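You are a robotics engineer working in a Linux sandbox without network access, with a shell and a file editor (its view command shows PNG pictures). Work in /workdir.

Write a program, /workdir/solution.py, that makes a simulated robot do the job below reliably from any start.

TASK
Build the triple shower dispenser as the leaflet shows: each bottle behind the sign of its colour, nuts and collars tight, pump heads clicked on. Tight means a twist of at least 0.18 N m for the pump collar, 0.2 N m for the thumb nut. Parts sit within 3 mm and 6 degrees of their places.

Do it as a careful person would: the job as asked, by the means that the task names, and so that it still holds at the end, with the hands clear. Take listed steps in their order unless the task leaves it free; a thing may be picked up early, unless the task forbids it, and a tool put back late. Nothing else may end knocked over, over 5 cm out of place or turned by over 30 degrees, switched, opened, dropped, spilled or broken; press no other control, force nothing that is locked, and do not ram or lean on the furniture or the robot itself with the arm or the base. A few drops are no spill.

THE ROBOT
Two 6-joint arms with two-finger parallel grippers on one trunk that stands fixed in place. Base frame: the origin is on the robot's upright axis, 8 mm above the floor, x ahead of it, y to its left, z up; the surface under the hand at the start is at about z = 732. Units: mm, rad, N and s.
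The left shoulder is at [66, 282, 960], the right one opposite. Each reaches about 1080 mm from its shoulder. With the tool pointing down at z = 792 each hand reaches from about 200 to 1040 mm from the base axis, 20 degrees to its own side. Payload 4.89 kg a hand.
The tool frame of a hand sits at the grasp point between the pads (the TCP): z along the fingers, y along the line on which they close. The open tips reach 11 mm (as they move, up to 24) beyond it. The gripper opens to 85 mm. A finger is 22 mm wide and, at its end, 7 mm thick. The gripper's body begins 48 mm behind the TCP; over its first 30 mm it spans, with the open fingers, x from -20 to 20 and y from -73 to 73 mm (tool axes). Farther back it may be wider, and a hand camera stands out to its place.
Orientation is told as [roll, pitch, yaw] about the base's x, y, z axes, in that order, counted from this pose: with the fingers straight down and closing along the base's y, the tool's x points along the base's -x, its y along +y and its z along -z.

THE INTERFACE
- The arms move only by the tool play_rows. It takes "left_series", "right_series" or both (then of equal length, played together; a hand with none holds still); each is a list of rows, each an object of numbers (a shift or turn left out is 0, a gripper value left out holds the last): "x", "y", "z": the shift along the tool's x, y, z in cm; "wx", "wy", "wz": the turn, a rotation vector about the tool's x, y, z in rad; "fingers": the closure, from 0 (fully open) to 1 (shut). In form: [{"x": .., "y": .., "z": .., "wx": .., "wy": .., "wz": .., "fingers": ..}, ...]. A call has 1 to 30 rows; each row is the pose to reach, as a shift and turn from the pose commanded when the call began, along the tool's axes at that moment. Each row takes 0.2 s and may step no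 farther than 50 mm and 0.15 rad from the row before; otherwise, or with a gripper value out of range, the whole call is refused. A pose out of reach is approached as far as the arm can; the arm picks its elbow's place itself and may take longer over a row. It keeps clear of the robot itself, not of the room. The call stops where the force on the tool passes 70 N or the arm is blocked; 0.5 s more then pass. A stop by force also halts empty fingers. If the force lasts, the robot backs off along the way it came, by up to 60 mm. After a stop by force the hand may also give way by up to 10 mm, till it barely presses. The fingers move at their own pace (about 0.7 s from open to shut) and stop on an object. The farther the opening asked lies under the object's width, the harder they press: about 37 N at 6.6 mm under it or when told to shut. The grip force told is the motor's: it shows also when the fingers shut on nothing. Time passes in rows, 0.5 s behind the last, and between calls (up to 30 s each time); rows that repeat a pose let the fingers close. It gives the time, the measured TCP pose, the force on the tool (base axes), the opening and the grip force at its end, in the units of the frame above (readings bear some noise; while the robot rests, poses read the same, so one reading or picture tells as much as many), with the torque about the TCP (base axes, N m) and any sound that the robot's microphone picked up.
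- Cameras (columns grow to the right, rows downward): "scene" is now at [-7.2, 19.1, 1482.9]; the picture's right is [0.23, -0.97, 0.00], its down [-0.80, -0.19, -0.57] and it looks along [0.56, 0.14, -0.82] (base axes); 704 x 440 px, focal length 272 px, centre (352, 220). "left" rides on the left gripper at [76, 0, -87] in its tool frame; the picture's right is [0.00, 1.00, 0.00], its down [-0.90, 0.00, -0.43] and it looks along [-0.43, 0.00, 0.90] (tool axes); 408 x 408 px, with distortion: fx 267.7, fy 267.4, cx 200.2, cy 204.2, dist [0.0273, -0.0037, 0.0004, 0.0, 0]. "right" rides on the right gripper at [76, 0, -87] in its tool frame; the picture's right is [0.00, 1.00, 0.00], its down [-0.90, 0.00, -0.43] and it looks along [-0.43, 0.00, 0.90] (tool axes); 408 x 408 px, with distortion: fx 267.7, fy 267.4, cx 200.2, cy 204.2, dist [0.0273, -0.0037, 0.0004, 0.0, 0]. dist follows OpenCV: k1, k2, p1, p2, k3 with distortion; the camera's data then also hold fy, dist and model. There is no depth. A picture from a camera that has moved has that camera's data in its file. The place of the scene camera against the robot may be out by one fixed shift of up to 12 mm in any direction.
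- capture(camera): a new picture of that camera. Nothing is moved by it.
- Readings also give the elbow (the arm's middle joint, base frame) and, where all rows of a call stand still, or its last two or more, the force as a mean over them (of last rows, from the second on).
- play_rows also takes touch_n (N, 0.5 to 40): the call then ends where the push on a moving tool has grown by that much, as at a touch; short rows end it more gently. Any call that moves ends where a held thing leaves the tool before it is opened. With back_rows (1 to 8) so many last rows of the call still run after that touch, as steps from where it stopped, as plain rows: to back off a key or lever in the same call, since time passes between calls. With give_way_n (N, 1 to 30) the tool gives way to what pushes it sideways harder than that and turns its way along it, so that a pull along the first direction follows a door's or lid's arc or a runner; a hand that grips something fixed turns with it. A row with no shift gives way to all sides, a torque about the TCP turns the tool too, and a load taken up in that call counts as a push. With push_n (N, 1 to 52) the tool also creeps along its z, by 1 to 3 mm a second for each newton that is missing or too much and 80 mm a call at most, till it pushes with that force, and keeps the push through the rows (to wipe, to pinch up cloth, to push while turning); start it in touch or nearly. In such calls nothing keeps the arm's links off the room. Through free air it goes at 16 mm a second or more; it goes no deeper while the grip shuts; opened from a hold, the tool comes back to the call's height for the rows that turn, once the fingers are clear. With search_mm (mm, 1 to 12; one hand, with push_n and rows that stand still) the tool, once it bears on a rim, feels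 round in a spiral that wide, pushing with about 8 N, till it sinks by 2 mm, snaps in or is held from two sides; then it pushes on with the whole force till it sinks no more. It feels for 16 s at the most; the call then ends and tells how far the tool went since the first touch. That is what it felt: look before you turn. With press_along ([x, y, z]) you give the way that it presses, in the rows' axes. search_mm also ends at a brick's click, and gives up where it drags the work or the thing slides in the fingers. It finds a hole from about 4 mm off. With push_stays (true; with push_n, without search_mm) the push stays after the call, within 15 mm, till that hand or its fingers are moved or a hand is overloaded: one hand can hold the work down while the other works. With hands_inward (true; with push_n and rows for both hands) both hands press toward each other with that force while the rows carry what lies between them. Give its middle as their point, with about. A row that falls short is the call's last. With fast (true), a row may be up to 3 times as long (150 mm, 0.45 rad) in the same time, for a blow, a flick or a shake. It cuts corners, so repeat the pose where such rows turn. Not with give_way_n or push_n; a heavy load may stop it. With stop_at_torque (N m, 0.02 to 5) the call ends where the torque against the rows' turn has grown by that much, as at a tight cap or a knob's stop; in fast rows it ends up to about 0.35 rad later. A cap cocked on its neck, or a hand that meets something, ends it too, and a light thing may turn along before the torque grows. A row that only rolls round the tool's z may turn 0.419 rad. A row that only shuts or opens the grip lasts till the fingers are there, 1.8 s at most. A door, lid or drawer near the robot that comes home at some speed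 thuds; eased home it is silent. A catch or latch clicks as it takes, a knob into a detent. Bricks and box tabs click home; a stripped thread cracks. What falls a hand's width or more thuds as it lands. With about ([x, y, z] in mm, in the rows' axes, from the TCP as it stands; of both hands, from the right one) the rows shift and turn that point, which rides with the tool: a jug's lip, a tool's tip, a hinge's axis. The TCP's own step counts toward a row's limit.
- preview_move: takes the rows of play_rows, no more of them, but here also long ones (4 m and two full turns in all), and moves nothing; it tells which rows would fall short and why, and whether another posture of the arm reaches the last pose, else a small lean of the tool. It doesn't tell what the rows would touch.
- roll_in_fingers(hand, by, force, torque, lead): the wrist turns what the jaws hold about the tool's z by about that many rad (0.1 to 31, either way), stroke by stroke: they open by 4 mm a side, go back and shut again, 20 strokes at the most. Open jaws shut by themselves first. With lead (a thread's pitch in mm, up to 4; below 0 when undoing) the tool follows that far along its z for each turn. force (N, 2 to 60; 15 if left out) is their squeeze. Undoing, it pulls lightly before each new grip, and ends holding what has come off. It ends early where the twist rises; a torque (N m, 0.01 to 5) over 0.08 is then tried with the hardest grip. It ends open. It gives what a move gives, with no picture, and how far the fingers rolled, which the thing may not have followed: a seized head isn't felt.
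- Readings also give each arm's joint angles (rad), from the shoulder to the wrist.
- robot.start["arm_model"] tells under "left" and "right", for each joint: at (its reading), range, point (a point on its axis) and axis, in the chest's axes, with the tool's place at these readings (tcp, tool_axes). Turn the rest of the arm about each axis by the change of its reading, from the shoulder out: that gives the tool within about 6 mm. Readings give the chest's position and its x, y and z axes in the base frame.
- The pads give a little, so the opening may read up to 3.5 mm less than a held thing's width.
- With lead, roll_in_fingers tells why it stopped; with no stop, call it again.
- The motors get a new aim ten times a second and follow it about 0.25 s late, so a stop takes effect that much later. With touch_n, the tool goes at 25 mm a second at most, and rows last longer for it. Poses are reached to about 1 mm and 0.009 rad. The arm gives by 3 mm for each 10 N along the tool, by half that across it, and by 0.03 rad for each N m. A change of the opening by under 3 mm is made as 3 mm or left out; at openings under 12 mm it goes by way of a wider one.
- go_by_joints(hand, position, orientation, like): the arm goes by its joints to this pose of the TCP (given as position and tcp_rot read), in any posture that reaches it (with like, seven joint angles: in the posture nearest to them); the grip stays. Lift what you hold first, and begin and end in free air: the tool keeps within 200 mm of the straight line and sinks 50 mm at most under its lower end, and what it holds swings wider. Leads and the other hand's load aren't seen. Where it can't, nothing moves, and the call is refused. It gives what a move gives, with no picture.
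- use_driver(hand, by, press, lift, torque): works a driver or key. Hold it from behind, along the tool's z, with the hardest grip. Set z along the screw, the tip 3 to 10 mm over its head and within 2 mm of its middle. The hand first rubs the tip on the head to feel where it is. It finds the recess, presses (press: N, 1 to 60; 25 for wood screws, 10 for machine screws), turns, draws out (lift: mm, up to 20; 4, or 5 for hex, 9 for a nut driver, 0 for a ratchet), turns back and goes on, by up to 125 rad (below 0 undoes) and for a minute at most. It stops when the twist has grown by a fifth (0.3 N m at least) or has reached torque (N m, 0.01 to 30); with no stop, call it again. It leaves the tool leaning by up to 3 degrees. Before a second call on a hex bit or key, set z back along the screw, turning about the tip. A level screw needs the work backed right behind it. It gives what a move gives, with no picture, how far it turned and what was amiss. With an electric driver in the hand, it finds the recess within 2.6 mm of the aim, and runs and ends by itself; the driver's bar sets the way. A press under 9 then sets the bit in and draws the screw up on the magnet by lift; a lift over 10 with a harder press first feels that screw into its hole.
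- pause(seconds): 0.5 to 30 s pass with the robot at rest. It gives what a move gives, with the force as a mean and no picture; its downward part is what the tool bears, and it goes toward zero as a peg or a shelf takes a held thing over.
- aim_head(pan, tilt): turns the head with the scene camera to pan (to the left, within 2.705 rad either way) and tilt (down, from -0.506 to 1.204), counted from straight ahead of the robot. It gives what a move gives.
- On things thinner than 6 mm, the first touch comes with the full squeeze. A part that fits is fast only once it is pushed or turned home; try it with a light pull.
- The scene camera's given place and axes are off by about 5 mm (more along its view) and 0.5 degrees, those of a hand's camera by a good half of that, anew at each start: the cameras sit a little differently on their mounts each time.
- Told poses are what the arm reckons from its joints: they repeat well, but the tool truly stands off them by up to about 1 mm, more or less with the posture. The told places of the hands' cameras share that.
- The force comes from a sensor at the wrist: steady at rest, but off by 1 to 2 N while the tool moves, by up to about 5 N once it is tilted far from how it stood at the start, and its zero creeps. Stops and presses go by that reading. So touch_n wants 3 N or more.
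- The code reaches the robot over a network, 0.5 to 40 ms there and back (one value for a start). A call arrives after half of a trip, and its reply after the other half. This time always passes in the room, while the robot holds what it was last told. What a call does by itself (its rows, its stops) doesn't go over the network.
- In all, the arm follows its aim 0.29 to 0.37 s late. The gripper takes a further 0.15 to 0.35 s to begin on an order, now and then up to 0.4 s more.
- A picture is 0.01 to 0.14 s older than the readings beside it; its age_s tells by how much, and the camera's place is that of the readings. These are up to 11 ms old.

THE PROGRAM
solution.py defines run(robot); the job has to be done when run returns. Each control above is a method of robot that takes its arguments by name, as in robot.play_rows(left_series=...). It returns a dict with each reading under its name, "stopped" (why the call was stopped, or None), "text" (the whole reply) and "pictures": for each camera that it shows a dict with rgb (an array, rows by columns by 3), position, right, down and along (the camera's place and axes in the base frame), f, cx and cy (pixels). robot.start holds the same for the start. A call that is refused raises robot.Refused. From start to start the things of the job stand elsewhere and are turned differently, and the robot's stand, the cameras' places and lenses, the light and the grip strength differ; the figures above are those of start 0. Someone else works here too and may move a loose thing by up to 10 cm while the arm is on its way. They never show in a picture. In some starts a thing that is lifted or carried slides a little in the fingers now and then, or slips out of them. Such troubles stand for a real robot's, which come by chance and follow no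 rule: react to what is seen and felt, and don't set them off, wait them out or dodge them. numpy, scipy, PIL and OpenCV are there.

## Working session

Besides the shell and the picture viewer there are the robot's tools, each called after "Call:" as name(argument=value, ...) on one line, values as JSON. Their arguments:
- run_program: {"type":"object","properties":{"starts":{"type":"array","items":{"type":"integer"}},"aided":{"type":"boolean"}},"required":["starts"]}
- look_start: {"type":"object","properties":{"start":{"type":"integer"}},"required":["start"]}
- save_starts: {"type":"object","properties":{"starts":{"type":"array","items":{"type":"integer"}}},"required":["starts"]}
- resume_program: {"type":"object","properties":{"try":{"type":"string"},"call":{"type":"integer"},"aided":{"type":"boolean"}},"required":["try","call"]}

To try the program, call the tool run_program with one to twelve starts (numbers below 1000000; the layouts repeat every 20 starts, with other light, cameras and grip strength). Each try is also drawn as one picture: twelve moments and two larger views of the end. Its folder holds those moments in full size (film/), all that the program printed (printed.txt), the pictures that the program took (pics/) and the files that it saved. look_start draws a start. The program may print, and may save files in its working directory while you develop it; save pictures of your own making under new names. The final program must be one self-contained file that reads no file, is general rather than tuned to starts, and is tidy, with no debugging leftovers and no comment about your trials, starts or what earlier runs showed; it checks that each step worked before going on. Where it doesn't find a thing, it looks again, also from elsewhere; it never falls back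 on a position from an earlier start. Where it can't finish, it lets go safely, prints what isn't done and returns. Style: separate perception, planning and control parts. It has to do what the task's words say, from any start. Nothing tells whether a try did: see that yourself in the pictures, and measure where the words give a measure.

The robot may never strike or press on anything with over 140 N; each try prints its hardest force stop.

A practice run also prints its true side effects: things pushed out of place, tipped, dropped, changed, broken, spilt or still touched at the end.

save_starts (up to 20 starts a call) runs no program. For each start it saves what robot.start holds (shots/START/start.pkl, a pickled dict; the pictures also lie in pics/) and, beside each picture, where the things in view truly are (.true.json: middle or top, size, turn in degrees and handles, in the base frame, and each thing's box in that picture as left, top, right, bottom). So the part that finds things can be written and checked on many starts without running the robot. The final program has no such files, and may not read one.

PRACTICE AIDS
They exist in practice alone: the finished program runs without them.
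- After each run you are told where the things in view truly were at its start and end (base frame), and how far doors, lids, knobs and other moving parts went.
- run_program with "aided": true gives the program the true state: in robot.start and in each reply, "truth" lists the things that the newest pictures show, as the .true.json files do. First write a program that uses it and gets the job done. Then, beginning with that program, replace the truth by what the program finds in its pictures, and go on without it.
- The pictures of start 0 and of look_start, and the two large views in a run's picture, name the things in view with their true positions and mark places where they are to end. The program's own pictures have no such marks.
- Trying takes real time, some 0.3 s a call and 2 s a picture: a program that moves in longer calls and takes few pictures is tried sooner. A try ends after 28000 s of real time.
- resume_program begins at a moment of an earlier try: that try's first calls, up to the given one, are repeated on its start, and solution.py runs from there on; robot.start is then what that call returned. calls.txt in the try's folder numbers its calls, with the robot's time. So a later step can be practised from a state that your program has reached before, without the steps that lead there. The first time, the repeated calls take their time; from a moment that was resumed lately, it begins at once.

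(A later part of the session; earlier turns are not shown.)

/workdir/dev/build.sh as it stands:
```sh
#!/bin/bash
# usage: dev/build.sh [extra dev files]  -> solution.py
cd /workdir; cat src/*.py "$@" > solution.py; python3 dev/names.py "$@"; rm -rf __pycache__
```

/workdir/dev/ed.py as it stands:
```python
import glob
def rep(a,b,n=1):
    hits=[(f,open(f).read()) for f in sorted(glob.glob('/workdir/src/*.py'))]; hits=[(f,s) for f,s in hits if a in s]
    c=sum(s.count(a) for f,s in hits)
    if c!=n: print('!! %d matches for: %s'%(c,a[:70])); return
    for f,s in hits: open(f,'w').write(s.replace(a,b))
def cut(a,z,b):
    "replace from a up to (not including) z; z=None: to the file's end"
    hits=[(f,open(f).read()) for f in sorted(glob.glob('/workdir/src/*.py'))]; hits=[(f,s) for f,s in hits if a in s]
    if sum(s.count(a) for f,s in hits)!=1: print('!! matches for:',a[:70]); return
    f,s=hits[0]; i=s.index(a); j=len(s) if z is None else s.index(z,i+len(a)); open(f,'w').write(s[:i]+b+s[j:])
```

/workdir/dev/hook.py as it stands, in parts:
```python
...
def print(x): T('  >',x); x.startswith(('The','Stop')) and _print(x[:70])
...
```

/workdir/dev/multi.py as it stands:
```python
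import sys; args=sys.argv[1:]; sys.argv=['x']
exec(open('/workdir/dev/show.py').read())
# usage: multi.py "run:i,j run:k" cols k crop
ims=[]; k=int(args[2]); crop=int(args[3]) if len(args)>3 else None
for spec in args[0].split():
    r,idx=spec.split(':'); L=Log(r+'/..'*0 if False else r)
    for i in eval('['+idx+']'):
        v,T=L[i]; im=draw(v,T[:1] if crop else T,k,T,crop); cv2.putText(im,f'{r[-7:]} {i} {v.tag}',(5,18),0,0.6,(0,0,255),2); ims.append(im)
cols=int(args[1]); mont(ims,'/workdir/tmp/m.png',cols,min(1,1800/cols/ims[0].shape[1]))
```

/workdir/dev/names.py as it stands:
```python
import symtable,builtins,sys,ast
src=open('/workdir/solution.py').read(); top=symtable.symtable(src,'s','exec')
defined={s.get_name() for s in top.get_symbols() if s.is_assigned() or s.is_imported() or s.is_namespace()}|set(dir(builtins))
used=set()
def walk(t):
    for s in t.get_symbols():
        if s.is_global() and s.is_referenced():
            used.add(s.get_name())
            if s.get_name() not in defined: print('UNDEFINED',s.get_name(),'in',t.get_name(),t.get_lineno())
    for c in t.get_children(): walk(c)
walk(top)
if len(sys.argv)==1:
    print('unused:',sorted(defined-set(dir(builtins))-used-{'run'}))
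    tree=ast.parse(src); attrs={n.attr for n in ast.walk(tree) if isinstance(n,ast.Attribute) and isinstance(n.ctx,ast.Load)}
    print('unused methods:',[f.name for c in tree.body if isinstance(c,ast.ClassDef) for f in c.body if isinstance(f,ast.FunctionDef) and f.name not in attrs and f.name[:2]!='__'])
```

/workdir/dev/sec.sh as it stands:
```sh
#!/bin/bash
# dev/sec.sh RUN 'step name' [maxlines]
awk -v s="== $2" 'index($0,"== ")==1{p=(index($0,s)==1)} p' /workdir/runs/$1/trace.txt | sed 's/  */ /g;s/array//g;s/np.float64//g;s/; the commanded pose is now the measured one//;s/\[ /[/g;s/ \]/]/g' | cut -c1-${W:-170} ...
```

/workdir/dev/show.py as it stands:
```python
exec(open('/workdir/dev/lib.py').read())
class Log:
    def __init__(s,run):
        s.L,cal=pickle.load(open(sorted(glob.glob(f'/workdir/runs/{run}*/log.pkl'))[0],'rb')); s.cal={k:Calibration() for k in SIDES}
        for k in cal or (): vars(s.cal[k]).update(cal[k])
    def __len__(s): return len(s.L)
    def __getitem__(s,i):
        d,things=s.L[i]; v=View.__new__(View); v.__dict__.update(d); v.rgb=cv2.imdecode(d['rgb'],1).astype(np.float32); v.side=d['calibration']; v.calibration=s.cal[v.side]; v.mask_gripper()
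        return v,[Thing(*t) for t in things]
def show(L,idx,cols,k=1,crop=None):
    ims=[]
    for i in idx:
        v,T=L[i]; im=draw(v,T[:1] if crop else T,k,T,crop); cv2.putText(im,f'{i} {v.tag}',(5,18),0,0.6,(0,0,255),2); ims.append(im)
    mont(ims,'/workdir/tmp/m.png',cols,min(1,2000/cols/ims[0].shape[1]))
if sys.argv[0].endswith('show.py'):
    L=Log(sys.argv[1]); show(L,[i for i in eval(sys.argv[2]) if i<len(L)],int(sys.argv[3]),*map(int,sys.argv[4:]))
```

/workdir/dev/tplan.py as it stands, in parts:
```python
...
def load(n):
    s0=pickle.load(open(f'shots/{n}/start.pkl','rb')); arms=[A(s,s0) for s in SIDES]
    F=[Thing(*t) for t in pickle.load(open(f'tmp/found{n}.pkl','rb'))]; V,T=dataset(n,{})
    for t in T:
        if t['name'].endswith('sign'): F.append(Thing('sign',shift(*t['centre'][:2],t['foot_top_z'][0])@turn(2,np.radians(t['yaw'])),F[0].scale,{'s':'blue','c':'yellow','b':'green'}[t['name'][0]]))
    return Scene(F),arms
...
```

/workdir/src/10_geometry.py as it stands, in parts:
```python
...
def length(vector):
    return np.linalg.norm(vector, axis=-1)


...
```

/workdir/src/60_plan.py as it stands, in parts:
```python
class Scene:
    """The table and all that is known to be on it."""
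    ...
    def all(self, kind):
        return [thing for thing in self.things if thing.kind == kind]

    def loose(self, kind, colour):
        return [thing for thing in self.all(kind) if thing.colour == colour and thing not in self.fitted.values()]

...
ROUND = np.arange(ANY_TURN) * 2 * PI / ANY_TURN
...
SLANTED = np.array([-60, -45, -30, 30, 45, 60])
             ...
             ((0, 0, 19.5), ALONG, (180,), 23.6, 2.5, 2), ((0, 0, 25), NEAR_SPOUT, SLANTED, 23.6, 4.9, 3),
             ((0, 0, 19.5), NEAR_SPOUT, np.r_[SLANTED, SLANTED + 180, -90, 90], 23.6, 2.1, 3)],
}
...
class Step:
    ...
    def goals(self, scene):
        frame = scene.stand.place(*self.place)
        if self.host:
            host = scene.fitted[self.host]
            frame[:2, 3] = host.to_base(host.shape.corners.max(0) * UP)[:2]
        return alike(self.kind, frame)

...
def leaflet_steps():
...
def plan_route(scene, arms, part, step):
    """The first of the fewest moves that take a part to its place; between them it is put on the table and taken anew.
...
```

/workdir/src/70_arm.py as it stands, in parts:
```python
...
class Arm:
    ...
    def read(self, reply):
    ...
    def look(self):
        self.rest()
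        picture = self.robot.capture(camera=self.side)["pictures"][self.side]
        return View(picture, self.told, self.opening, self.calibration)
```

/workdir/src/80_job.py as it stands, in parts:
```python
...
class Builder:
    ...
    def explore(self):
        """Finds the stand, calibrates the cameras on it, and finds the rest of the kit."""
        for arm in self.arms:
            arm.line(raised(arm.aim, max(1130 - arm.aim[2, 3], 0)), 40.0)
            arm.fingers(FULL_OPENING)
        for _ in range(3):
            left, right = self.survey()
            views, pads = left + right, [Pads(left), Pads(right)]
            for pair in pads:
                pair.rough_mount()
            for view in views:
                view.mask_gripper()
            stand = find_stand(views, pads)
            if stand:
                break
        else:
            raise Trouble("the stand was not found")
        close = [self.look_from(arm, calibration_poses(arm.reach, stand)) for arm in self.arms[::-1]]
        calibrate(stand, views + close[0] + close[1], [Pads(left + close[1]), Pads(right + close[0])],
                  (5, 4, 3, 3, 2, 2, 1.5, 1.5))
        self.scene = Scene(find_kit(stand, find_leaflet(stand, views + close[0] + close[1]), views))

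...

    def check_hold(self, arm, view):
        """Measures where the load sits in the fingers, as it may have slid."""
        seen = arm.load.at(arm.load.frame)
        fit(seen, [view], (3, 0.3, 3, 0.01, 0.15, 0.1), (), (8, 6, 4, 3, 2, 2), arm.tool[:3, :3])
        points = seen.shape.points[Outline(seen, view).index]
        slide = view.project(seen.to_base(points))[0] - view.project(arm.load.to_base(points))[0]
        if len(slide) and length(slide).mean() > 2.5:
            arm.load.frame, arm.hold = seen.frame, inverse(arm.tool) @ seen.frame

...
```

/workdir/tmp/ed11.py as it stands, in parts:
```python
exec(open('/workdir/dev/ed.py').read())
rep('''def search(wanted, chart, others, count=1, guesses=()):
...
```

```bash
cd /workdir && python3 dev/multi.py "028_start105:145,146,147,148,149,150" 3 1.5; cat dev/lib.py; cat src/20_models.py
```

```text
import os; os.environ['OPENBLAS_NUM_THREADS']='1'
import pickle,sys,glob,time,json,copy
sys.path.insert(0,'/workdir/dev'); from mont import mont
for f in sorted(glob.glob('/workdir/src/*.py')): exec(compile(open(f).read(),f,'exec'))
np.set_printoptions(suppress=True,precision=2,linewidth=160)
def dataset(n,mounts):
    L=pickle.load(open(glob.glob(f'/workdir/runs/00[89]_start{n}/log.pkl')[0],'rb')); V=[]; T=[]
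    for e in L:
        v=View(e['pic'],e['tool'],e['opening'],mounts.setdefault(e['side'],Calibration())); v.side=e['side']; v.name=e['name']; V.append(v)
        for t in e['truth']:
            if not any(u['name']==t['name'] and length(np.subtract(u['centre'],t['centre']))<8 for u in T): T.append(t)
    return V,T
def draw(view,things,k=2,others=(),crop=None,gam=0.7,masked=True):
    im=cv2.resize((255*(view.rgb/255)**gam).astype(np.uint8)[...,::-1],None,fx=k,fy=k,interpolation=cv2.INTER_CUBIC)
    for c in cv2.findContours(view.clear,cv2.RETR_LIST,cv2.CHAIN_APPROX_NONE)[0]: cv2.polylines(im,[c*k+k//2],True,(255,128,0))
    px=[]
    for t in things:
        o=Outline(t,view,others,masked); px.append(o.pixels)
        for p,r in zip(o.pixels,o.rim):
            q=np.round((p+.5)*k-.5).astype(int); cv2.circle(im,tuple(q.tolist()),0,(0,0,255) if r else (0,255,0),-1)
    if crop:
        c=((px[0].min(0)+px[0].max(0))/2 if len(px[0]) else np.array([204,204])); c=np.clip(c,crop,408-crop).astype(int)
        im=im[(c[1]-crop)*k:(c[1]+crop)*k,(c[0]-crop)*k:(c[0]+crop)*k]
    return im[::-1,::-1].copy()
def ortho(views,z,things=(),cell=2.0,low=(200,-550),high=(1150,750),label=''):
    xs=np.arange(high[0],low[0],-cell); ys=np.arange(high[1],low[1],-cell)
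    P=np.stack(np.broadcast_arrays(xs[:,None],ys,z),-1); im=np.zeros(P.shape,np.float32); best=np.full(P.shape[:2],1e9)
    for v in views:
        px,d=v.project(P); c=length(P-v.eye)+1e9*~(v.sees(px)&(d>30)); m=c<best; im[m]=(sample(v.rgb,px)/v.white*190)[m]; best[m]=c[m]
    im=np.clip(im,0,255).astype(np.uint8)[...,::-1].copy()
    for t in things:
        v=min(views,key=lambda v:length(t.pivot-v.eye)+1e9*(not v.sees(v.project(t.pivot)[0])))
        o=Outline(t,v)
        if len(o.pixels):
            for p in v.on_level(o.pixels[o.rim],z): cv2.circle(im,(int((high[1]-p[1])/cell),int((high[0]-p[0])/cell)),0,(0,0,255),-1)
    cv2.putText(im,label,(5,22),0,0.8,(255,0,0),2)
    return im
def _rays(self, pixels):
    seen = flat = (np.asarray(pixels, float) - self.centre) / self.focal
    for _ in range(4): flat = flat + seen - self._distort(flat)
    return np.concatenate([flat, np.ones_like(flat[..., :1])], -1) @ self.camera[:3, :3].T
View.rays=_rays
View.on_level=lambda s,p,z: s.eye+s.rays(p)*(z-s.eye[2])/np.minimum(s.rays(p)[...,2:],-1e-3)
# =============================================================================
# MODELS: the kit's parts at their nominal size (the true size is measured), and the gripper
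# =============================================================================
# The stand's frame lies on the table under its middle; its front, with the signs, is toward -y.
PLATE, PITCH, ROW_Y, TRAY_Y, SIGN_Y = 10.0, 66.0, 34.0, -26.2, -62.0
POST_X, POST_SHOULDER, POST_TOP = 122.0, 103.0, 123.5
FENCE_TOP, SLOT_TOP, POCKET_TOP = 11.5, 18.2, 33.1
BOTTLE_TOP, BAR_TOP, FLANGE, INSERT_TOP = 118.0, 5.0, 100.7, 134.0
COLOUR_ORDER = ("blue", "yellow", "green")


def shaft(rim, floor):
    """The space under and just over an opening."""
    return np.vstack([rim + 25 * UP, rim * (1, 1, 0) + floor * UP])


def tray_shape():
    body, rim = [rectangle(99.7, 15.9, 20, rounding=5), rectangle(99, 15, 0, rounding=5)], rectangle(96.9, 13.1, 20, rounding=2)
    return Shape([np.vstack(body)], [(rim, 1)], hollows=[shaft(rim, 2.5)])


def stand_shape():
    solids = [block(140, 71.8, 0, 8.2), block(103.8, 18.8, 7, FENCE_TOP, y=TRAY_Y)]
    marks = [(rectangle(102.2, 17.3, FENCE_TOP, y=TRAY_Y), 1)]
    for x in (-PITCH, 0, PITCH):
        solids += [block(30, 30, 7, POCKET_TOP, x, ROW_Y), block(28.6, 5.6, 7, SLOT_TOP, x, SIGN_Y)]
        marks += [(rectangle(26.7, 26.7, POCKET_TOP, x, ROW_Y), 1), (rectangle(26.1, 3.1, SLOT_TOP, x, SIGN_Y), 1)]
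    for x in (-POST_X, POST_X):
        solids += [lathe((7.25, 7), (7.25, POST_SHOULDER), x=x, y=ROW_Y),
                   lathe((3.6, POST_SHOULDER - 1), (3.6, POST_TOP), x=x, y=ROW_Y)]
    return Shape(solids, marks, 3.0, [shaft(rim, PLATE) for rim, _ in marks])


def bottle_shape():
    body = [rectangle(half, half, z, rounding=rounding) for half, z, rounding in
            ((22.5, 0, 5.8), (24.7, 2.2, 8), (24.7, 84, 8), (22.9, 87.1, 6.5), (19.5, 88.5, 2))]
    return Shape([np.vstack(body), lathe((12.3, 87), (12.3, BOTTLE_TOP - 0.2))], [(ring(9.2, BOTTLE_TOP - 0.2), 1)])


def bar_shape():
    holes = [(15.1, x) for x in (-PITCH, 0, PITCH)] + [(4.7, x) for x in (-POST_X, POST_X)]
    return Shape([block(137.9, 21.7, 0, BAR_TOP)],
                 [(ring(radius, z, x), sign) for radius, x in holes for z, sign in ((BAR_TOP, 1), (0, -1))])


SHAPES = {
    "stand": stand_shape(),
    "bottle": bottle_shape(),
    "bar": bar_shape(),
    "tray": tray_shape(),
    "sign": Shape([block(24.9, 2, 0, 28)], step=1.0),
    "nut": Shape([lathe((13, 5), (13, 16)), lathe((8, 0), (8, 6))], [(ring(4.15, 16), 1), (ring(4.15, 0), -1)], 1.0),
    "collar": Shape([lathe((15.9, 0), (15.9, 17))], [(ring(7.85, 17), 1), (ring(13, 0), -1)], 1.0),
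    "insert": Shape([lathe((12.05, FLANGE), (12.05, FLANGE + 2)), lathe((7.65, FLANGE + 1), (7.65, 116)),
                     lathe((3.95, 115), (3.95, INSERT_TOP)), lathe((2.3, 64), (7, 73), (7, FLANGE + 1)),
                     lathe((2.3, 0), (2.3, 65))], step=1.5),
    "head": Shape([lathe((11.8, 15.5), (11.8, 22.5), (10.8, 23.5)), lathe((9.2, 0), (9.2, 17)),
                   rod((0, -8, 18.4), (0, -46.4, 18.4), 3.1), rod((0, -44.9, 18.9), (0, -51, 11.6), 3.1)], step=1.0),
    "rack": Shape([block(89, 17, 97.7, 109.2), block(89, 32, 0, 5.8), block(4, 17, 5, 99, -85), block(4, 17, 5, 99, 85)]),
    "holder": Shape([block(100, 20, 0, 5.8), block(100, 3.2, 4, 15, y=5.9), block(100, 3.2, 4, 15, y=-5.9)]),
    "board": Shape([block(86, 32, 0, 10)]),
    "trestle": Shape([block(99, 6, 0, 5), block(5, 32, 0, 15, -99), block(5, 32, 0, 15, 99)]),
    "leaflet": Shape([np.vstack([rectangle(212, 2, 0), rectangle(212, 2, 272, y=140)])], step=8.0),
}

# In how many turns about its own axis a part looks the same.
ANY_TURN = 24
SYMMETRY = {"tray": 2, "sign": 2, "bottle": 4, "bar": 2, "nut": ANY_TURN, "insert": ANY_TURN, "collar": ANY_TURN, "head": 1}
# The fixtures in which parts wait, with their places there.
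SEATS = {"sign": ("holder", [(x + dx, 0, 5.5) for x in (-68, 0, 68) for dx in (-7, 0, 7)]),
         "insert": ("rack", [(x, 0, 8.5) for x in (-55, 0, 55)])}
NESTED = ({"insert", "rack"}, {"insert", "bottle"}, {"insert", "bar"}, {"insert", "collar"}, {"insert", "head"},
          {"bar", "stand"}, {"bar", "bottle"}, {"bar", "trestle"}, {"head", "board"}, {"nut", "stand"}, {"collar", "bottle"})
# How a part may rest: the direction of its own frame that points down, and the height of what bears it.
RESTS = {
    "tray": [(-UP, 0), ((0, 1, -0.045), 0), (UP, 0)],
    "sign": [(-UP, 5.5), ((0, 1, 0), 0), (-UP, 0)],
    "bottle": [(-UP, 0), ((1, 0, 0), 0)],
    "bar": [(-UP, 15.6), (-UP, 0)],
    "nut": [(-UP, 0), (UP, 0), ((1, 0, 0), 0)],
    "collar": [(-UP, 0), (UP, 0), ((1, 0, 0), 0)],
    "insert": [((1, 0, -0.097), 0)],
    "head": [(-UP, 10.4), ((0, -0.38, -1), 10), ((0, -0.38, -1), 0), (UP, 0), ((1, -0.2, -0.17), 0), ((-1, -0.2, -0.17), 0)],
}


def alike(kind, frame):
    """The frames in which a part looks as it does in the given one."""
    return [frame @ turn(2, angle) for angle in np.linspace(0, 2 * PI, SYMMETRY.get(kind, 1), endpoint=False)]


class Thing:
    """A part or a fixture at its place."""

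    def __init__(self, kind, frame, scale, colour=None, shape=None):
        self.kind, self.frame, self.scale, self.colour = kind, frame, scale, colour
        self.shape = shape or SHAPES[kind]

    def __str__(self):
        return f"{self.colour} {self.kind}" if self.colour in COLOUR_ORDER else self.kind

    def at(self, frame):
        return Thing(self.kind, frame, self.scale, self.colour, self.shape)

    @property
    def position(self):
        return self.frame[:3, 3]

    @property
    def pivot(self):
        return self.to_base(self.shape.middle)

    @property
    def heights(self):
        """The heights of the lowest and the highest point."""
        heights = self.shape.corners @ self.frame[2, :3] * self.scale + self.frame[2, 3]
        return heights.min(), heights.max()

    def to_base(self, points):
        return apply(self.frame, np.asarray(points) * self.scale)

    def to_local(self, points):
        return apply(inverse(self.frame), points) / self.scale

    def place(self, x=0.0, y=0.0, z=0.0):
        """The frame at a point of the model."""
        return self.frame @ pose(np.array([x, y, z]) * self.scale)

    def resting(self, down, height):
        """The thing over the origin, with that direction of its own pointing down and its lowest point at the height."""
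        thing = self.at(pose(axes=Rotation.align_vectors([-UP], [down])[0].as_matrix()))
        return self.at(shift(*-thing.pivot[:2], height - thing.heights[0]) @ thing.frame)

    def distance_to(self, points, cap=20.0):
        """The least distance to the points (below zero: one lies inside), where it is less than the cap."""
        local = self.to_local(points)
        local = local[(abs(local - self.shape.middle) < self.shape.half + cap).all(1)]
        return min(cap, self.shape.distances(local).min() * self.scale) if len(local) else cap

    def gap(self, other, cap=20.0):
        beyond = np.maximum(abs(self.to_local(other.pivot) - self.shape.middle) - self.shape.half, 0)
        if length(beyond) * self.scale > other.shape.radius * other.scale + cap:
            return cap
        return min(a.distance_to(b.to_base(b.shape.sparse), cap) for a, b in ((self, other), (other, self)))

    def hides(self, eye, points):
        sight, to_middle = unit(points - eye), self.pivot - eye
        near = length(np.cross(sight, to_middle)) < self.shape.radius * self.scale
        if near.any():
            near[near] = self.shape.hides(self.to_local(eye), self.to_local((points - 1.5 * sight)[near]), 0.3)
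        return near


def tip_depth(opening):
    """How far the finger tips reach beyond the TCP."""
    return np.sqrt(57.2 ** 2 - (opening / 2 - 5.6) ** 2) - 32.7


def fingers_and_palm(opening):
    """Convex solids in the tool frame."""
    half, tip = opening / 2, tip_depth(opening)
    finger = [block(11, 3.7, tip - 37, tip, y=half + 3.7),
              block(7.5, 3, tip - 40, tip - 6, y=half + 10),
              np.vstack([block(19.5, 6, tip - 48, tip - 38, y=half + 7.3), block(19.5, 6, -82, -76, y=12.7)]),
              np.vstack([block(14, 12, tip - 56, tip - 43, y=half + 20),
                         block(14, 12, -74 - 0.4 * half, -62 - 0.4 * half, y=50 + 0.2 * half)])]
    palm = np.vstack([rectangle(15, 21, -48), rectangle(17, 42, -78)])
    return finger + [corners * (1, -1, 1) for corners in finger] + [palm]


@functools.cache
def hand_shape(opening):
    wrist = [block(17, 42, -101, -77), np.vstack([ring(42, z, count=12) for z in (-290, -100)])]
    camera = np.vstack([block(17, 16, -113, -83, x=76), block(4, 8, -124, -112, x=36)])
    return Shape(fingers_and_palm(opening) + wrist + [camera, block(12, 19, -118, -83, x=-41)], step=5.0)


def hand(tool, opening):
    return Thing("hand", tool, 1.0, shape=hand_shape(2 * round(opening / 2)))

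Traceback (most recent call last):
  File "/workdir/dev/multi.py", line 4, in <module>
    ims=[]; k=int(args[2]); crop=int(args[3]) if len(args)>3 else None
              ~~~^^^^^^^^^
ValueError: invalid literal for int() with base 10: '1.5'
```

View /workdir/tmp/m.png

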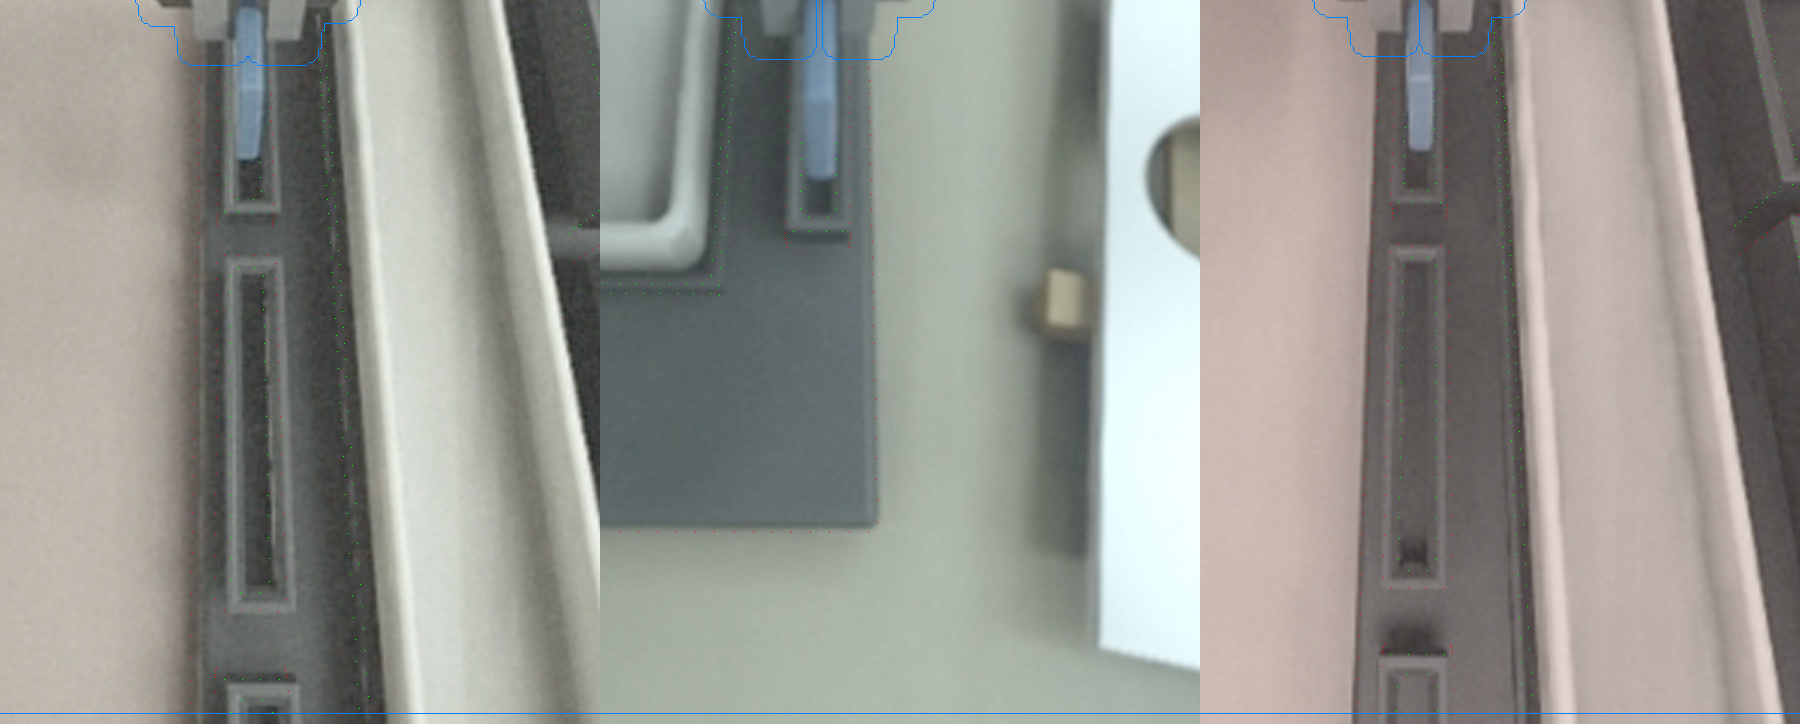

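```bash
cd /workdir && python3 dev/multi.py "028_start105:145,146,147" 3 2 150; cat dev/multi.py; cat dev/tdrop.py
```

```text
import sys; args=sys.argv[1:]; sys.argv=['x']
exec(open('/workdir/dev/show.py').read())
# usage: multi.py "run:i,j run:k" cols k crop
ims=[]; k=int(args[2]); crop=int(args[3]) if len(args)>3 else None
for spec in args[0].split():
    r,idx=spec.split(':'); L=Log(r+'/..'*0 if False else r)
    for i in eval('['+idx+']'):
        v,T=L[i]; im=draw(v,T[:1] if crop else T,k,T,crop); cv2.putText(im,f'{r[-7:]} {i} {v.tag}',(5,18),0,0.6,(0,0,255),2); ims.append(im)
cols=int(args[1]); mont(ims,'/workdir/tmp/m.png',cols,min(1,1800/cols/ims[0].shape[1]))
import sys; args=sys.argv[1:]; sys.argv=['x']
exec(open('/workdir/dev/tplan.py').read())
def drop(sc,p,xy,rng):
    com={'insert':(0,0,92),'head':(0,-3,15),'bottle':(0,0,48)}.get(p.kind,p.shape.middle); r=p.shape.radius*1.5+5
    near=[t for t in sc.besides(p) if t.distance_to(np.array([(*xy,sc.level+h) for h in (5,50,100)]),r+1)<r]
    def height(R,z):
        t=p.at(pose(axes=R)); t.frame=shift(*(np.r_[xy,0]-t.to_base(com)))@t.frame; lo=sc.level-t.heights[0]
        hit=lambda z:z<lo or any(t.at(raised(t.frame,z)).gap(o,3)<0 for o in near)
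        if hit(z): return 1e9,None
        for s in (3,1,.3):
            while not hit(z-s): z-=s
        return z,raised(t.frame,z)
    R=Rotation.random(random_state=rng).as_matrix(); z,f=height(R,sc.level+280)
    if f is None: return None
    for k in range(260):
        R2=Rotation.from_rotvec(np.r_[rng.normal(size=2)*(.3 if k<120 else .1 if k<200 else .03),0]).as_matrix()@R; z2,f2=height(R2,z-.05)
        if z2<z: R,z,f=R2,z2,f2
    return f
tl=lambda t:np.degrees(np.arccos(-t[2,2].clip(-1,1))); res={}; BAD=[]
for n in eval(args[0]):
  sc,arms=load(n)
  r=plan_pull(sc,arms)
  if r: sc.move_stand(r.goal)
  for si,st in enumerate(leaflet_steps()):
    p=sc.loose(st.kind,st.colour)[0]; rng=np.random.default_rng(100*n+si+int(os.environ.get('SEED',0)))
    if st.kind in args[1].split(','):
        a,b=p.pivot[:2],st.goals(sc)[0][:2,3]; xy=a+(b-a)*max(0,rng.uniform(-.3,.8))+rng.normal(size=2)*(20 if st.kind in('sign','bar','tray') else 45)
        fn=f'/workdir/tmp/drop_{n}_{si}_{os.environ.get("SEED",0)}.pkl'
        if not os.path.exists(fn): pickle.dump(drop(sc,p,xy,rng),open(fn,'wb'))
        f=pickle.load(open(fn,'rb'))
        if f is not None and p.at(f).heights[0]<sc.level+25:
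            p.frame=f; t0=time.time(); o='up%.0f h%.0f on %s:'%(np.degrees(np.arccos(f[2,2].clip(-1,1))),p.heights[0]-sc.level,[t.kind for t in sc.besides(p) if p.gap(t)<8])
            if p.kind=='bar' and f[2,2]<0: p.frame=p.place(z=BAR_TOP)@turn(0,PI)
            if SYMMETRY[p.kind]==ANY_TURN: p.frame=p.frame@turn(2,bearing(p.frame[2]))
            for k in range(5):
                m=plan_route(sc,arms,p,st)
                if not m: k=9; break
                o+=' w%.0f %.0f>%.0f |'%(m.grasp.width,tl(p.frame@m.grasp.frame),tl(m.goal@m.grasp.frame)); p.frame=m.goal
                if m.final: break
                if plausibility(p,[],sc.level)<1:
                    d=min([d for d,h in RESTS[p.kind] if h==0],key=lambda d:min(g[2,:3]@unit(np.array(d)) for g in alike(p.kind,p.frame))); p.frame=shift(*p.pivot[:2])@turn(2,rng.uniform(0,7))@p.resting(d,sc.level).frame
            res.setdefault(st.kind,[]).append(k+1)
            if k>3: print(n,si,st.kind,o,'t%.0f'%(time.time()-t0),flush=True)
    p.frame=st.goals(sc)[0]; sc.fitted[st]=p
print({k:dict(zip(*[x.tolist() for x in np.unique(v,return_counts=True)])) for k,v in res.items()})
```

View /workdir/tmp/m.png

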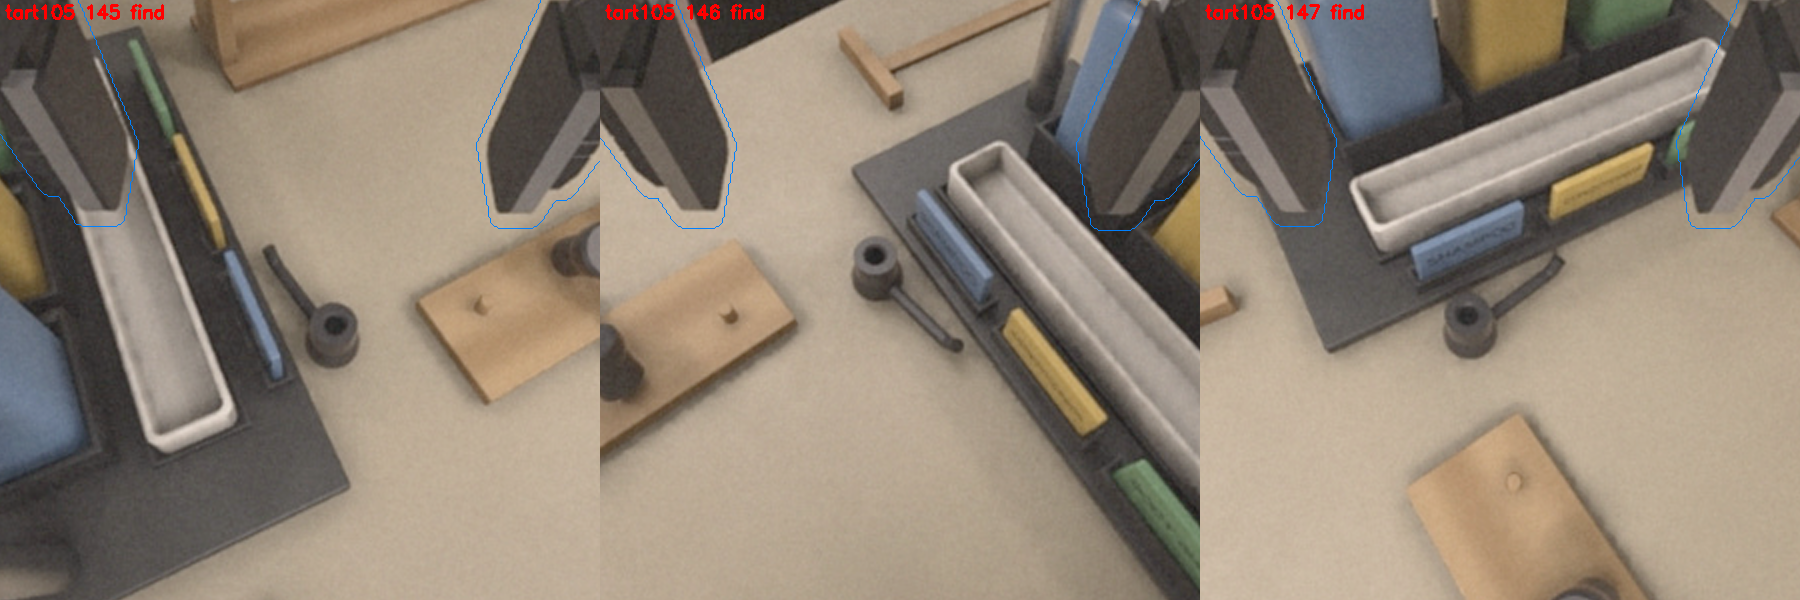

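```bash
cd /workdir && cat dev/tplan.py dev/show.py; W=160 dev/sec.sh 028_start105 'green sign' 40
```

```text
exec(open('/workdir/dev/lib.py').read())
class A:
    def __init__(s,side,s0): s.side=side; s.reach=Reach(s0['arm_model'][side],np.array(s0['chest position']))
def load(n):
    s0=pickle.load(open(f'shots/{n}/start.pkl','rb')); arms=[A(s,s0) for s in SIDES]
    F=[Thing(*t) for t in pickle.load(open(f'tmp/found{n}.pkl','rb'))]; V,T=dataset(n,{})
    for t in T:
        if t['name'].endswith('sign'): F.append(Thing('sign',shift(*t['centre'][:2],t['foot_top_z'][0])@turn(2,np.radians(t['yaw'])),F[0].scale,{'s':'blue','c':'yellow','b':'green'}[t['name'][0]]))
    return Scene(F),arms
if __name__=='__main__':
  for n in map(int,sys.argv[1:]):
    sc,arms=load(n); t0=time.time(); o=''
    if 'plan_pull' in globals():
        r=plan_pull(sc,arms)
        if r: o+='stand %s %s %.0f '%(r.arm.side[0],difference(sc.stand.frame,r.goal)[0][:2].round(),np.degrees(difference(sc.stand.frame,r.goal)[1][2])); sc.move_stand(r.goal)
    for st in leaflet_steps():
        p=sc.loose(st.kind,st.colour)[0]; m=plan_fitting(sc,arms,p,p.frame,st); o+=' '+st.kind[0]
        if not m:
            m=plan_route(sc,arms,p,st); o+='~'
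            if m: p.frame=m.goal; m=plan_fitting(sc,arms,p,p.frame,st)
        if m:
            a=raised(p.frame@m.grasp.frame,m.lift); ok=plan_path(sc,m.arm.reach,a,raised(m.goal@m.grasp.frame,m.descent+15),m.grasp.width,(setattr(p,'frame',raised(p.frame,m.lift)),p)[1])
            tl=np.degrees(np.arccos(-m.grasp.frame[2,2].clip(-1,1))); o+=m.arm.side[0].upper()+('%.0f'%tl if tl>1 else '')+('c%g'%m.grasp.cost if m.grasp.cost else '')+('' if ok else '!path')
        else: o+='XX'
        p.frame=m.goal if m else st.goals(sc)[0]; sc.fitted[st]=p
    print(n,o,'t%.0f'%(time.time()-t0),flush=True)
exec(open('/workdir/dev/lib.py').read())
class Log:
    def __init__(s,run):
        s.L,cal=pickle.load(open(sorted(glob.glob(f'/workdir/runs/{run}*/log.pkl'))[0],'rb')); s.cal={k:Calibration() for k in SIDES}
        for k in cal or (): vars(s.cal[k]).update(cal[k])
    def __len__(s): return len(s.L)
    def __getitem__(s,i):
        d,things=s.L[i]; v=View.__new__(View); v.__dict__.update(d); v.rgb=cv2.imdecode(d['rgb'],1).astype(np.float32); v.side=d['calibration']; v.calibration=s.cal[v.side]; v.mask_gripper()
        return v,[Thing(*t) for t in things]
def show(L,idx,cols,k=1,crop=None):
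    ims=[]
    for i in idx:
        v,T=L[i]; im=draw(v,T[:1] if crop else T,k,T,crop); cv2.putText(im,f'{i} {v.tag}',(5,18),0,0.6,(0,0,255),2); ims.append(im)
    mont(ims,'/workdir/tmp/m.png',cols,min(1,2000/cols/ims[0].shape[1]))
if sys.argv[0].endswith('show.py'):
    L=Log(sys.argv[1]); show(L,[i for i in eval(sys.argv[2]) if i<len(L)],int(sys.argv[3]),*map(int,sys.argv[4:]))
== green sign view 45 call 198 t 336 real 271
 search green sign [('0.88', ([341.2, 314.3, 4.9]), 0)]
 pick left at [341.2 314.3 4.9] up 0 cost 0.0 tilt 0 lift 30 
 sight [0. 0.1 0.] [0. 0. 0.2] like 0.90 0.92
 held 4.3/4.3 t375.8
 hold 0.86 [-0.4 -0. 0.4] [-0. -1. -0.2] 
 hold 0.89 [-1.5 0. 3.9] [0. 1.4 -0.2] 
 stand 0.74 [0.5 -0. 0.] [0. 0. 0.1]
 lower False [-0.2 0. 2.9] [-0. -0.1 0.1] [0.1 0.2 0.8]
 ~ t397.4 stopped in row 8 (left hand): it sank and bears again, or is held from two sides; the commanded pose is now the measured | heard open 4.3 [596.5 -144.
 push (8,) {'search_mm': 3} [-1.4 0.4 0.3] [-0. -0.8 -0.1] [2.1 -0.4 0.8]
 hold 0.89 [-1.3 0. 3.7] [0. 1.5 -0.9] 
 stand 0.73 [-0.1 -0.2 0.] [0. 0. -0.]
 lower False [-0.3 -0.1 10.9] [-0.1 0.2 -0.] [0.3 0.4 0.2]
 ~ t411.2 stopped in row 8 (left hand): it sank and bears again, or is held from two sides; the commanded pose is now the measured | heard open 4.3 [596.9 -144.
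 push (8,) {'search_mm': 3} [-1. 0.6 -8.1] [0.1 -0.7 0.6] [0.8 0.7 1.1]
 hold 0.89 [-1.1 0. 3.7] [0. 1.5 -0.2] 
 stand 0.74 [-0.1 0.2 0.] [0. 0. -0.]
 lower False [-0.4 -0. 2.8] [0. 0. 0.1] [0.5 0.4 0.6]
 ~ t424.6 stopped in row 8 (left hand): it sank and bears again, or is held from two sides; the commanded pose is now the measured | heard open 4.3 [596.5 -144.
 push (8,) {'search_mm': 3} [-1. 0.4 0.2] [-0.3 -0.9 0.7] [1.3 -0.2 0.]
 !! the green sign does not go in in insert [view 54 call 250]
 > green sign: the green sign does not go in
 hold 0.87 [-0.1 0. 2.4] [0.1 -0.2 -1.1] 
 lower False [0.5 -0.4 3.8] [-0.3 -0. 0.2] [0.3 0.2 0.]
 stand 0.77 [-0.8 0.1 0.] [0. 0. -0.1]
 search green sign [('0.89', ([341. , 313.8, 5.2]), 0)]
 pick left at [341. 313.8 5.2] up 0 cost 0.0 tilt 0 lift 30 
 sight [0.7 0.7 -0.8] [0. 0. -0.2] like 0.75 0.84
 held 4.3/4.3 t518.0
 hold 0.82 [-0.7 -0.1 0.1] [-0.2 -0.5 -0.3] 
 hold 0.85 [-0.5 -0.2 1.1] [-0.5 0.7 -0.5] 
 stand 0.72 [0.7 0.4 0.] [0. 0. -0.]
 lower True [0.3 0.2 0.9] [0.1 0. -0.1] [0.4 0.4 0.6]
 stand 0.76 [-0.4 -0.5 0.] [0. 0. -0.]
 verify 0.90 [0.5 0.5 -0.7] [0. 0. 0.1]
```

```bash
cd /workdir && cat > tmp/e.py <<'EOF'
exec(open('/workdir/dev/ed.py').read())
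rep("""np.r_[SLANTED, SLANTED + 180, -90, 90], 23.6, 2.1, 3)],""","""np.r_[SLANTED, SLANTED + 180, -90, 90], 23.6, 2.1, 3),
             ((0, 0, 5), ROUND, np.r_[SLANTED, 0] + 180, 18.4, 6, 3)],""")
rep("def check_hold(self, arm, view):","def check_hold(self, arm, view, least_pixels=2.5):")
rep("length(slide).mean() > 2.5:","length(slide).mean() > least_pixels:")
rep("""        for _ in range(3):
            view = arm.look()
            self.check_hold(arm, view)
""","""        for least_pixels in (2.5, 1.2, 0.0):
            view = arm.look()
            self.check_hold(arm, view, least_pixels)
""")
EOF
python3 tmp/e.py; cat > dev/troute.py <<'EOF'
# usage: troute.py RUN view step : plan the route for the focus thing of that view
import sys; args=sys.argv[1:]; sys.argv=['x']; __name__='x'
exec(open('/workdir/dev/tplan.py').read()); exec(open('/workdir/dev/show.py').read().split('\n',1)[1])
L=Log(args[0]); v,T=L[int(args[1])]; n=int(args[0].split('start')[1])%20; _,arms=load(n); sc=Scene(T); st=leaflet_steps()
si=[str(s) for s in st].index(args[2])
for s in st[:si]: sc.fitted[s]=min(sc.all(s.kind),key=lambda t:length(t.position-s.goals(sc)[0][:3,3]))
tl=lambda t:np.degrees(np.arccos(-t[2,2].clip(-1,1)))
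for p in sc.loose(st[si].kind,st[si].colour):
    print(p.position-[0,0,sc.level],180-tl(p.frame))
    for k in range(5):
        t0=time.time(); m=plan_route(sc,arms,p,st[si])
        if not m: print('  none'); break
        print('  ',m.arm.side,'w%.0f %.0f>%.0f up %.0f'%(m.grasp.width,tl(p.frame@m.grasp.frame),tl(m.goal@m.grasp.frame),180-tl(m.goal)),m.goal[:3,3],'t%.0f'%(time.time()-t0)); p.frame=m.goal
        if m.final: break
    sc.things.remove(p)
EOF
python3 dev/troute.py 028_start105 149 'left head'
```

```text
[ 415.08 -333.83   11.8 ] 25.872536521398303
   right w25 4>30 up 0 [466.82 -29.2  899.85] t0
[ 415.13 -281.85   11.92] 25.823950406968635
   right w25 11>15 up 0 [466.82 -29.2  899.85] t0
[ 436.71 -161.38   25.25] 179.99999774112726
   right w20 45>55 up 81 [ 486.92 -250.9   750.89] t16
   right w25 28>60 up 0 [466.82 -29.2  899.85] t0
```

```bash
cd /workdir && dev/build.sh dev/hook.py
```

```text
(no output)
```

Call:
run_program(starts=[100,101,102,103,125,109,110,111,112,113,114,115])

```text
start 100: the simulator could not run this start; take another

start 101: the simulator could not run this start; take another

start 102: the simulator could not run this start; take another

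start 103: the simulator could not run this start; take another

start 125: the simulator could not run this start; take another

start 109: the simulator could not run this start; take another

start 110: the simulator could not run this start; take another

start 111: the program did not end by itself; ended at 97 s after 65 calls; force stops 0; side effects: none; picture: runs/029_start111/film.png
truly, at the start (base frame, mm): dispenser stand middle [682.0, 50.0, 808.0], turned -102.0 degrees; drip tray middle [802.0, 548.0, 755.0], turned 12.0 degrees; square bottle middle [600.0, 292.0, 805.0], turned -89.0 degrees; shampoo sign middle [461.0, 304.0, 765.0], turned -112.0 degrees; pump insert middle [663.0, -193.0, 823.0], turned -96.0 degrees; square bottle middle [718.0, 383.0, 805.0], turned -59.0 degrees; conditioner sign middle [514.0, 433.0, 765.0], turned -112.0 degrees; pump insert middle [657.0, -249.0, 823.0], turned -96.0 degrees; square bottle middle [740.0, 281.0, 805.0], turned -120.0 degrees; body wash sign middle [488.0, 368.0, 765.0], turned -112.0 degrees; pump insert middle [652.0, -305.0, 823.0], turned -96.0 degrees; locking bar middle [432.0, 67.0, 761.0], turned -91.0 degrees; pump collar middle [592.0, -141.0, 754.0], turned 80.0 degrees; pump head middle [518.0, -67.0, 766.0], turned 166.0 degrees; pump collar middle [588.0, -198.0, 754.0], turned 81.0 degrees; pump head middle [492.0, -150.0, 766.0], turned -104.0 degrees
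truly, at the end (base frame, mm): dispenser stand middle [682.0, 50.0, 808.0], turned -102.0 degrees; drip tray middle [802.0, 548.0, 755.0], turned 12.0 degrees; square bottle middle [600.0, 292.0, 805.0], turned -89.0 degrees; shampoo sign middle [461.0, 304.0, 765.0], turned -112.0 degrees; pump insert middle [663.0, -193.0, 823.0], turned -96.0 degrees; square bottle middle [718.0, 383.0, 805.0], turned -59.0 degrees; conditioner sign middle [514.0, 433.0, 765.0], turned -112.0 degrees; pump insert middle [657.0, -249.0, 823.0], turned -96.0 degrees; square bottle middle [740.0, 281.0, 805.0], turned -120.0 degrees; body wash sign middle [488.0, 368.0, 765.0], turned -112.0 degrees; pump insert middle [652.0, -305.0, 823.0], turned -96.0 degrees; locking bar middle [432.0, 67.0, 761.0], turned -91.0 degrees; pump collar middle [592.0, -141.0, 754.0], turned 80.0 degrees; pump head middle [518.0, -67.0, 766.0], turned 166.0 degrees; pump collar middle [588.0, -198.0, 754.0], turned 81.0 degrees; pump head middle [492.0, -150.0, 766.0], turned -104.0 degrees

start 112: the simulator could not run this start; take another

start 113: the simulator could not run this start; take another

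start 114: the simulator could not run this start; take another

start 115: the program did not end by itself; ended at 96 s after 65 calls; force stops 0; side effects: none; picture: runs/029_start115/film.png
truly, at the start (base frame, mm): dispenser stand middle [502.0, 57.0, 790.0], turned -74.0 degrees; drip tray middle [725.0, 335.0, 742.0], turned -107.0 degrees; square bottle middle [553.0, 390.0, 787.0], turned -90.0 degrees; shampoo sign middle [405.0, 319.0, 751.0], turned -74.0 degrees; pump insert middle [562.0, -203.0, 803.0], turned -62.0 degrees; square bottle middle [474.0, 391.0, 787.0], turned -105.0 degrees; conditioner sign middle [370.0, 440.0, 751.0], turned -74.0 degrees; pump insert middle [587.0, -248.0, 803.0], turned -62.0 degrees; square bottle middle [534.0, 324.0, 787.0], turned -92.0 degrees; body wash sign middle [388.0, 379.0, 751.0], turned -74.0 degrees; pump insert middle [611.0, -293.0, 803.0], turned -62.0 degrees; locking bar middle [319.0, 79.0, 750.0], turned -86.0 degrees; pump collar middle [478.0, -129.0, 741.0], turned 108.0 degrees; pump head middle [406.0, -204.0, 753.0], turned 151.0 degrees; pump collar middle [472.0, -233.0, 741.0], turned -169.0 degrees; pump head middle [390.0, -280.0, 754.0], turned -93.0 degrees
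truly, at the end (base frame, mm): dispenser stand middle [502.0, 57.0, 790.0], turned -74.0 degrees; drip tray middle [725.0, 335.0, 742.0], turned -107.0 degrees; square bottle middle [553.0, 390.0, 787.0], turned -90.0 degrees; shampoo sign middle [405.0, 319.0, 751.0], turned -74.0 degrees; pump insert middle [562.0, -203.0, 803.0], turned -62.0 degrees; square bottle middle [474.0, 391.0, 787.0], turned -105.0 degrees; conditioner sign middle [370.0, 440.0, 751.0], turned -74.0 degrees; pump insert middle [587.0, -248.0, 803.0], turned -62.0 degrees; square bottle middle [534.0, 324.0, 787.0], turned -92.0 degrees; body wash sign middle [388.0, 379.0, 751.0], turned -74.0 degrees; pump insert middle [611.0, -293.0, 803.0], turned -62.0 degrees; locking bar middle [319.0, 79.0, 750.0], turned -86.0 degrees; pump collar middle [478.0, -129.0, 741.0], turned 108.0 degrees; pump head middle [406.0, -204.0, 753.0], turned 151.0 degrees; pump collar middle [472.0, -233.0, 741.0], turned -169.0 degrees; pump head middle [390.0, -280.0, 754.0], turned -93.0 degrees
```

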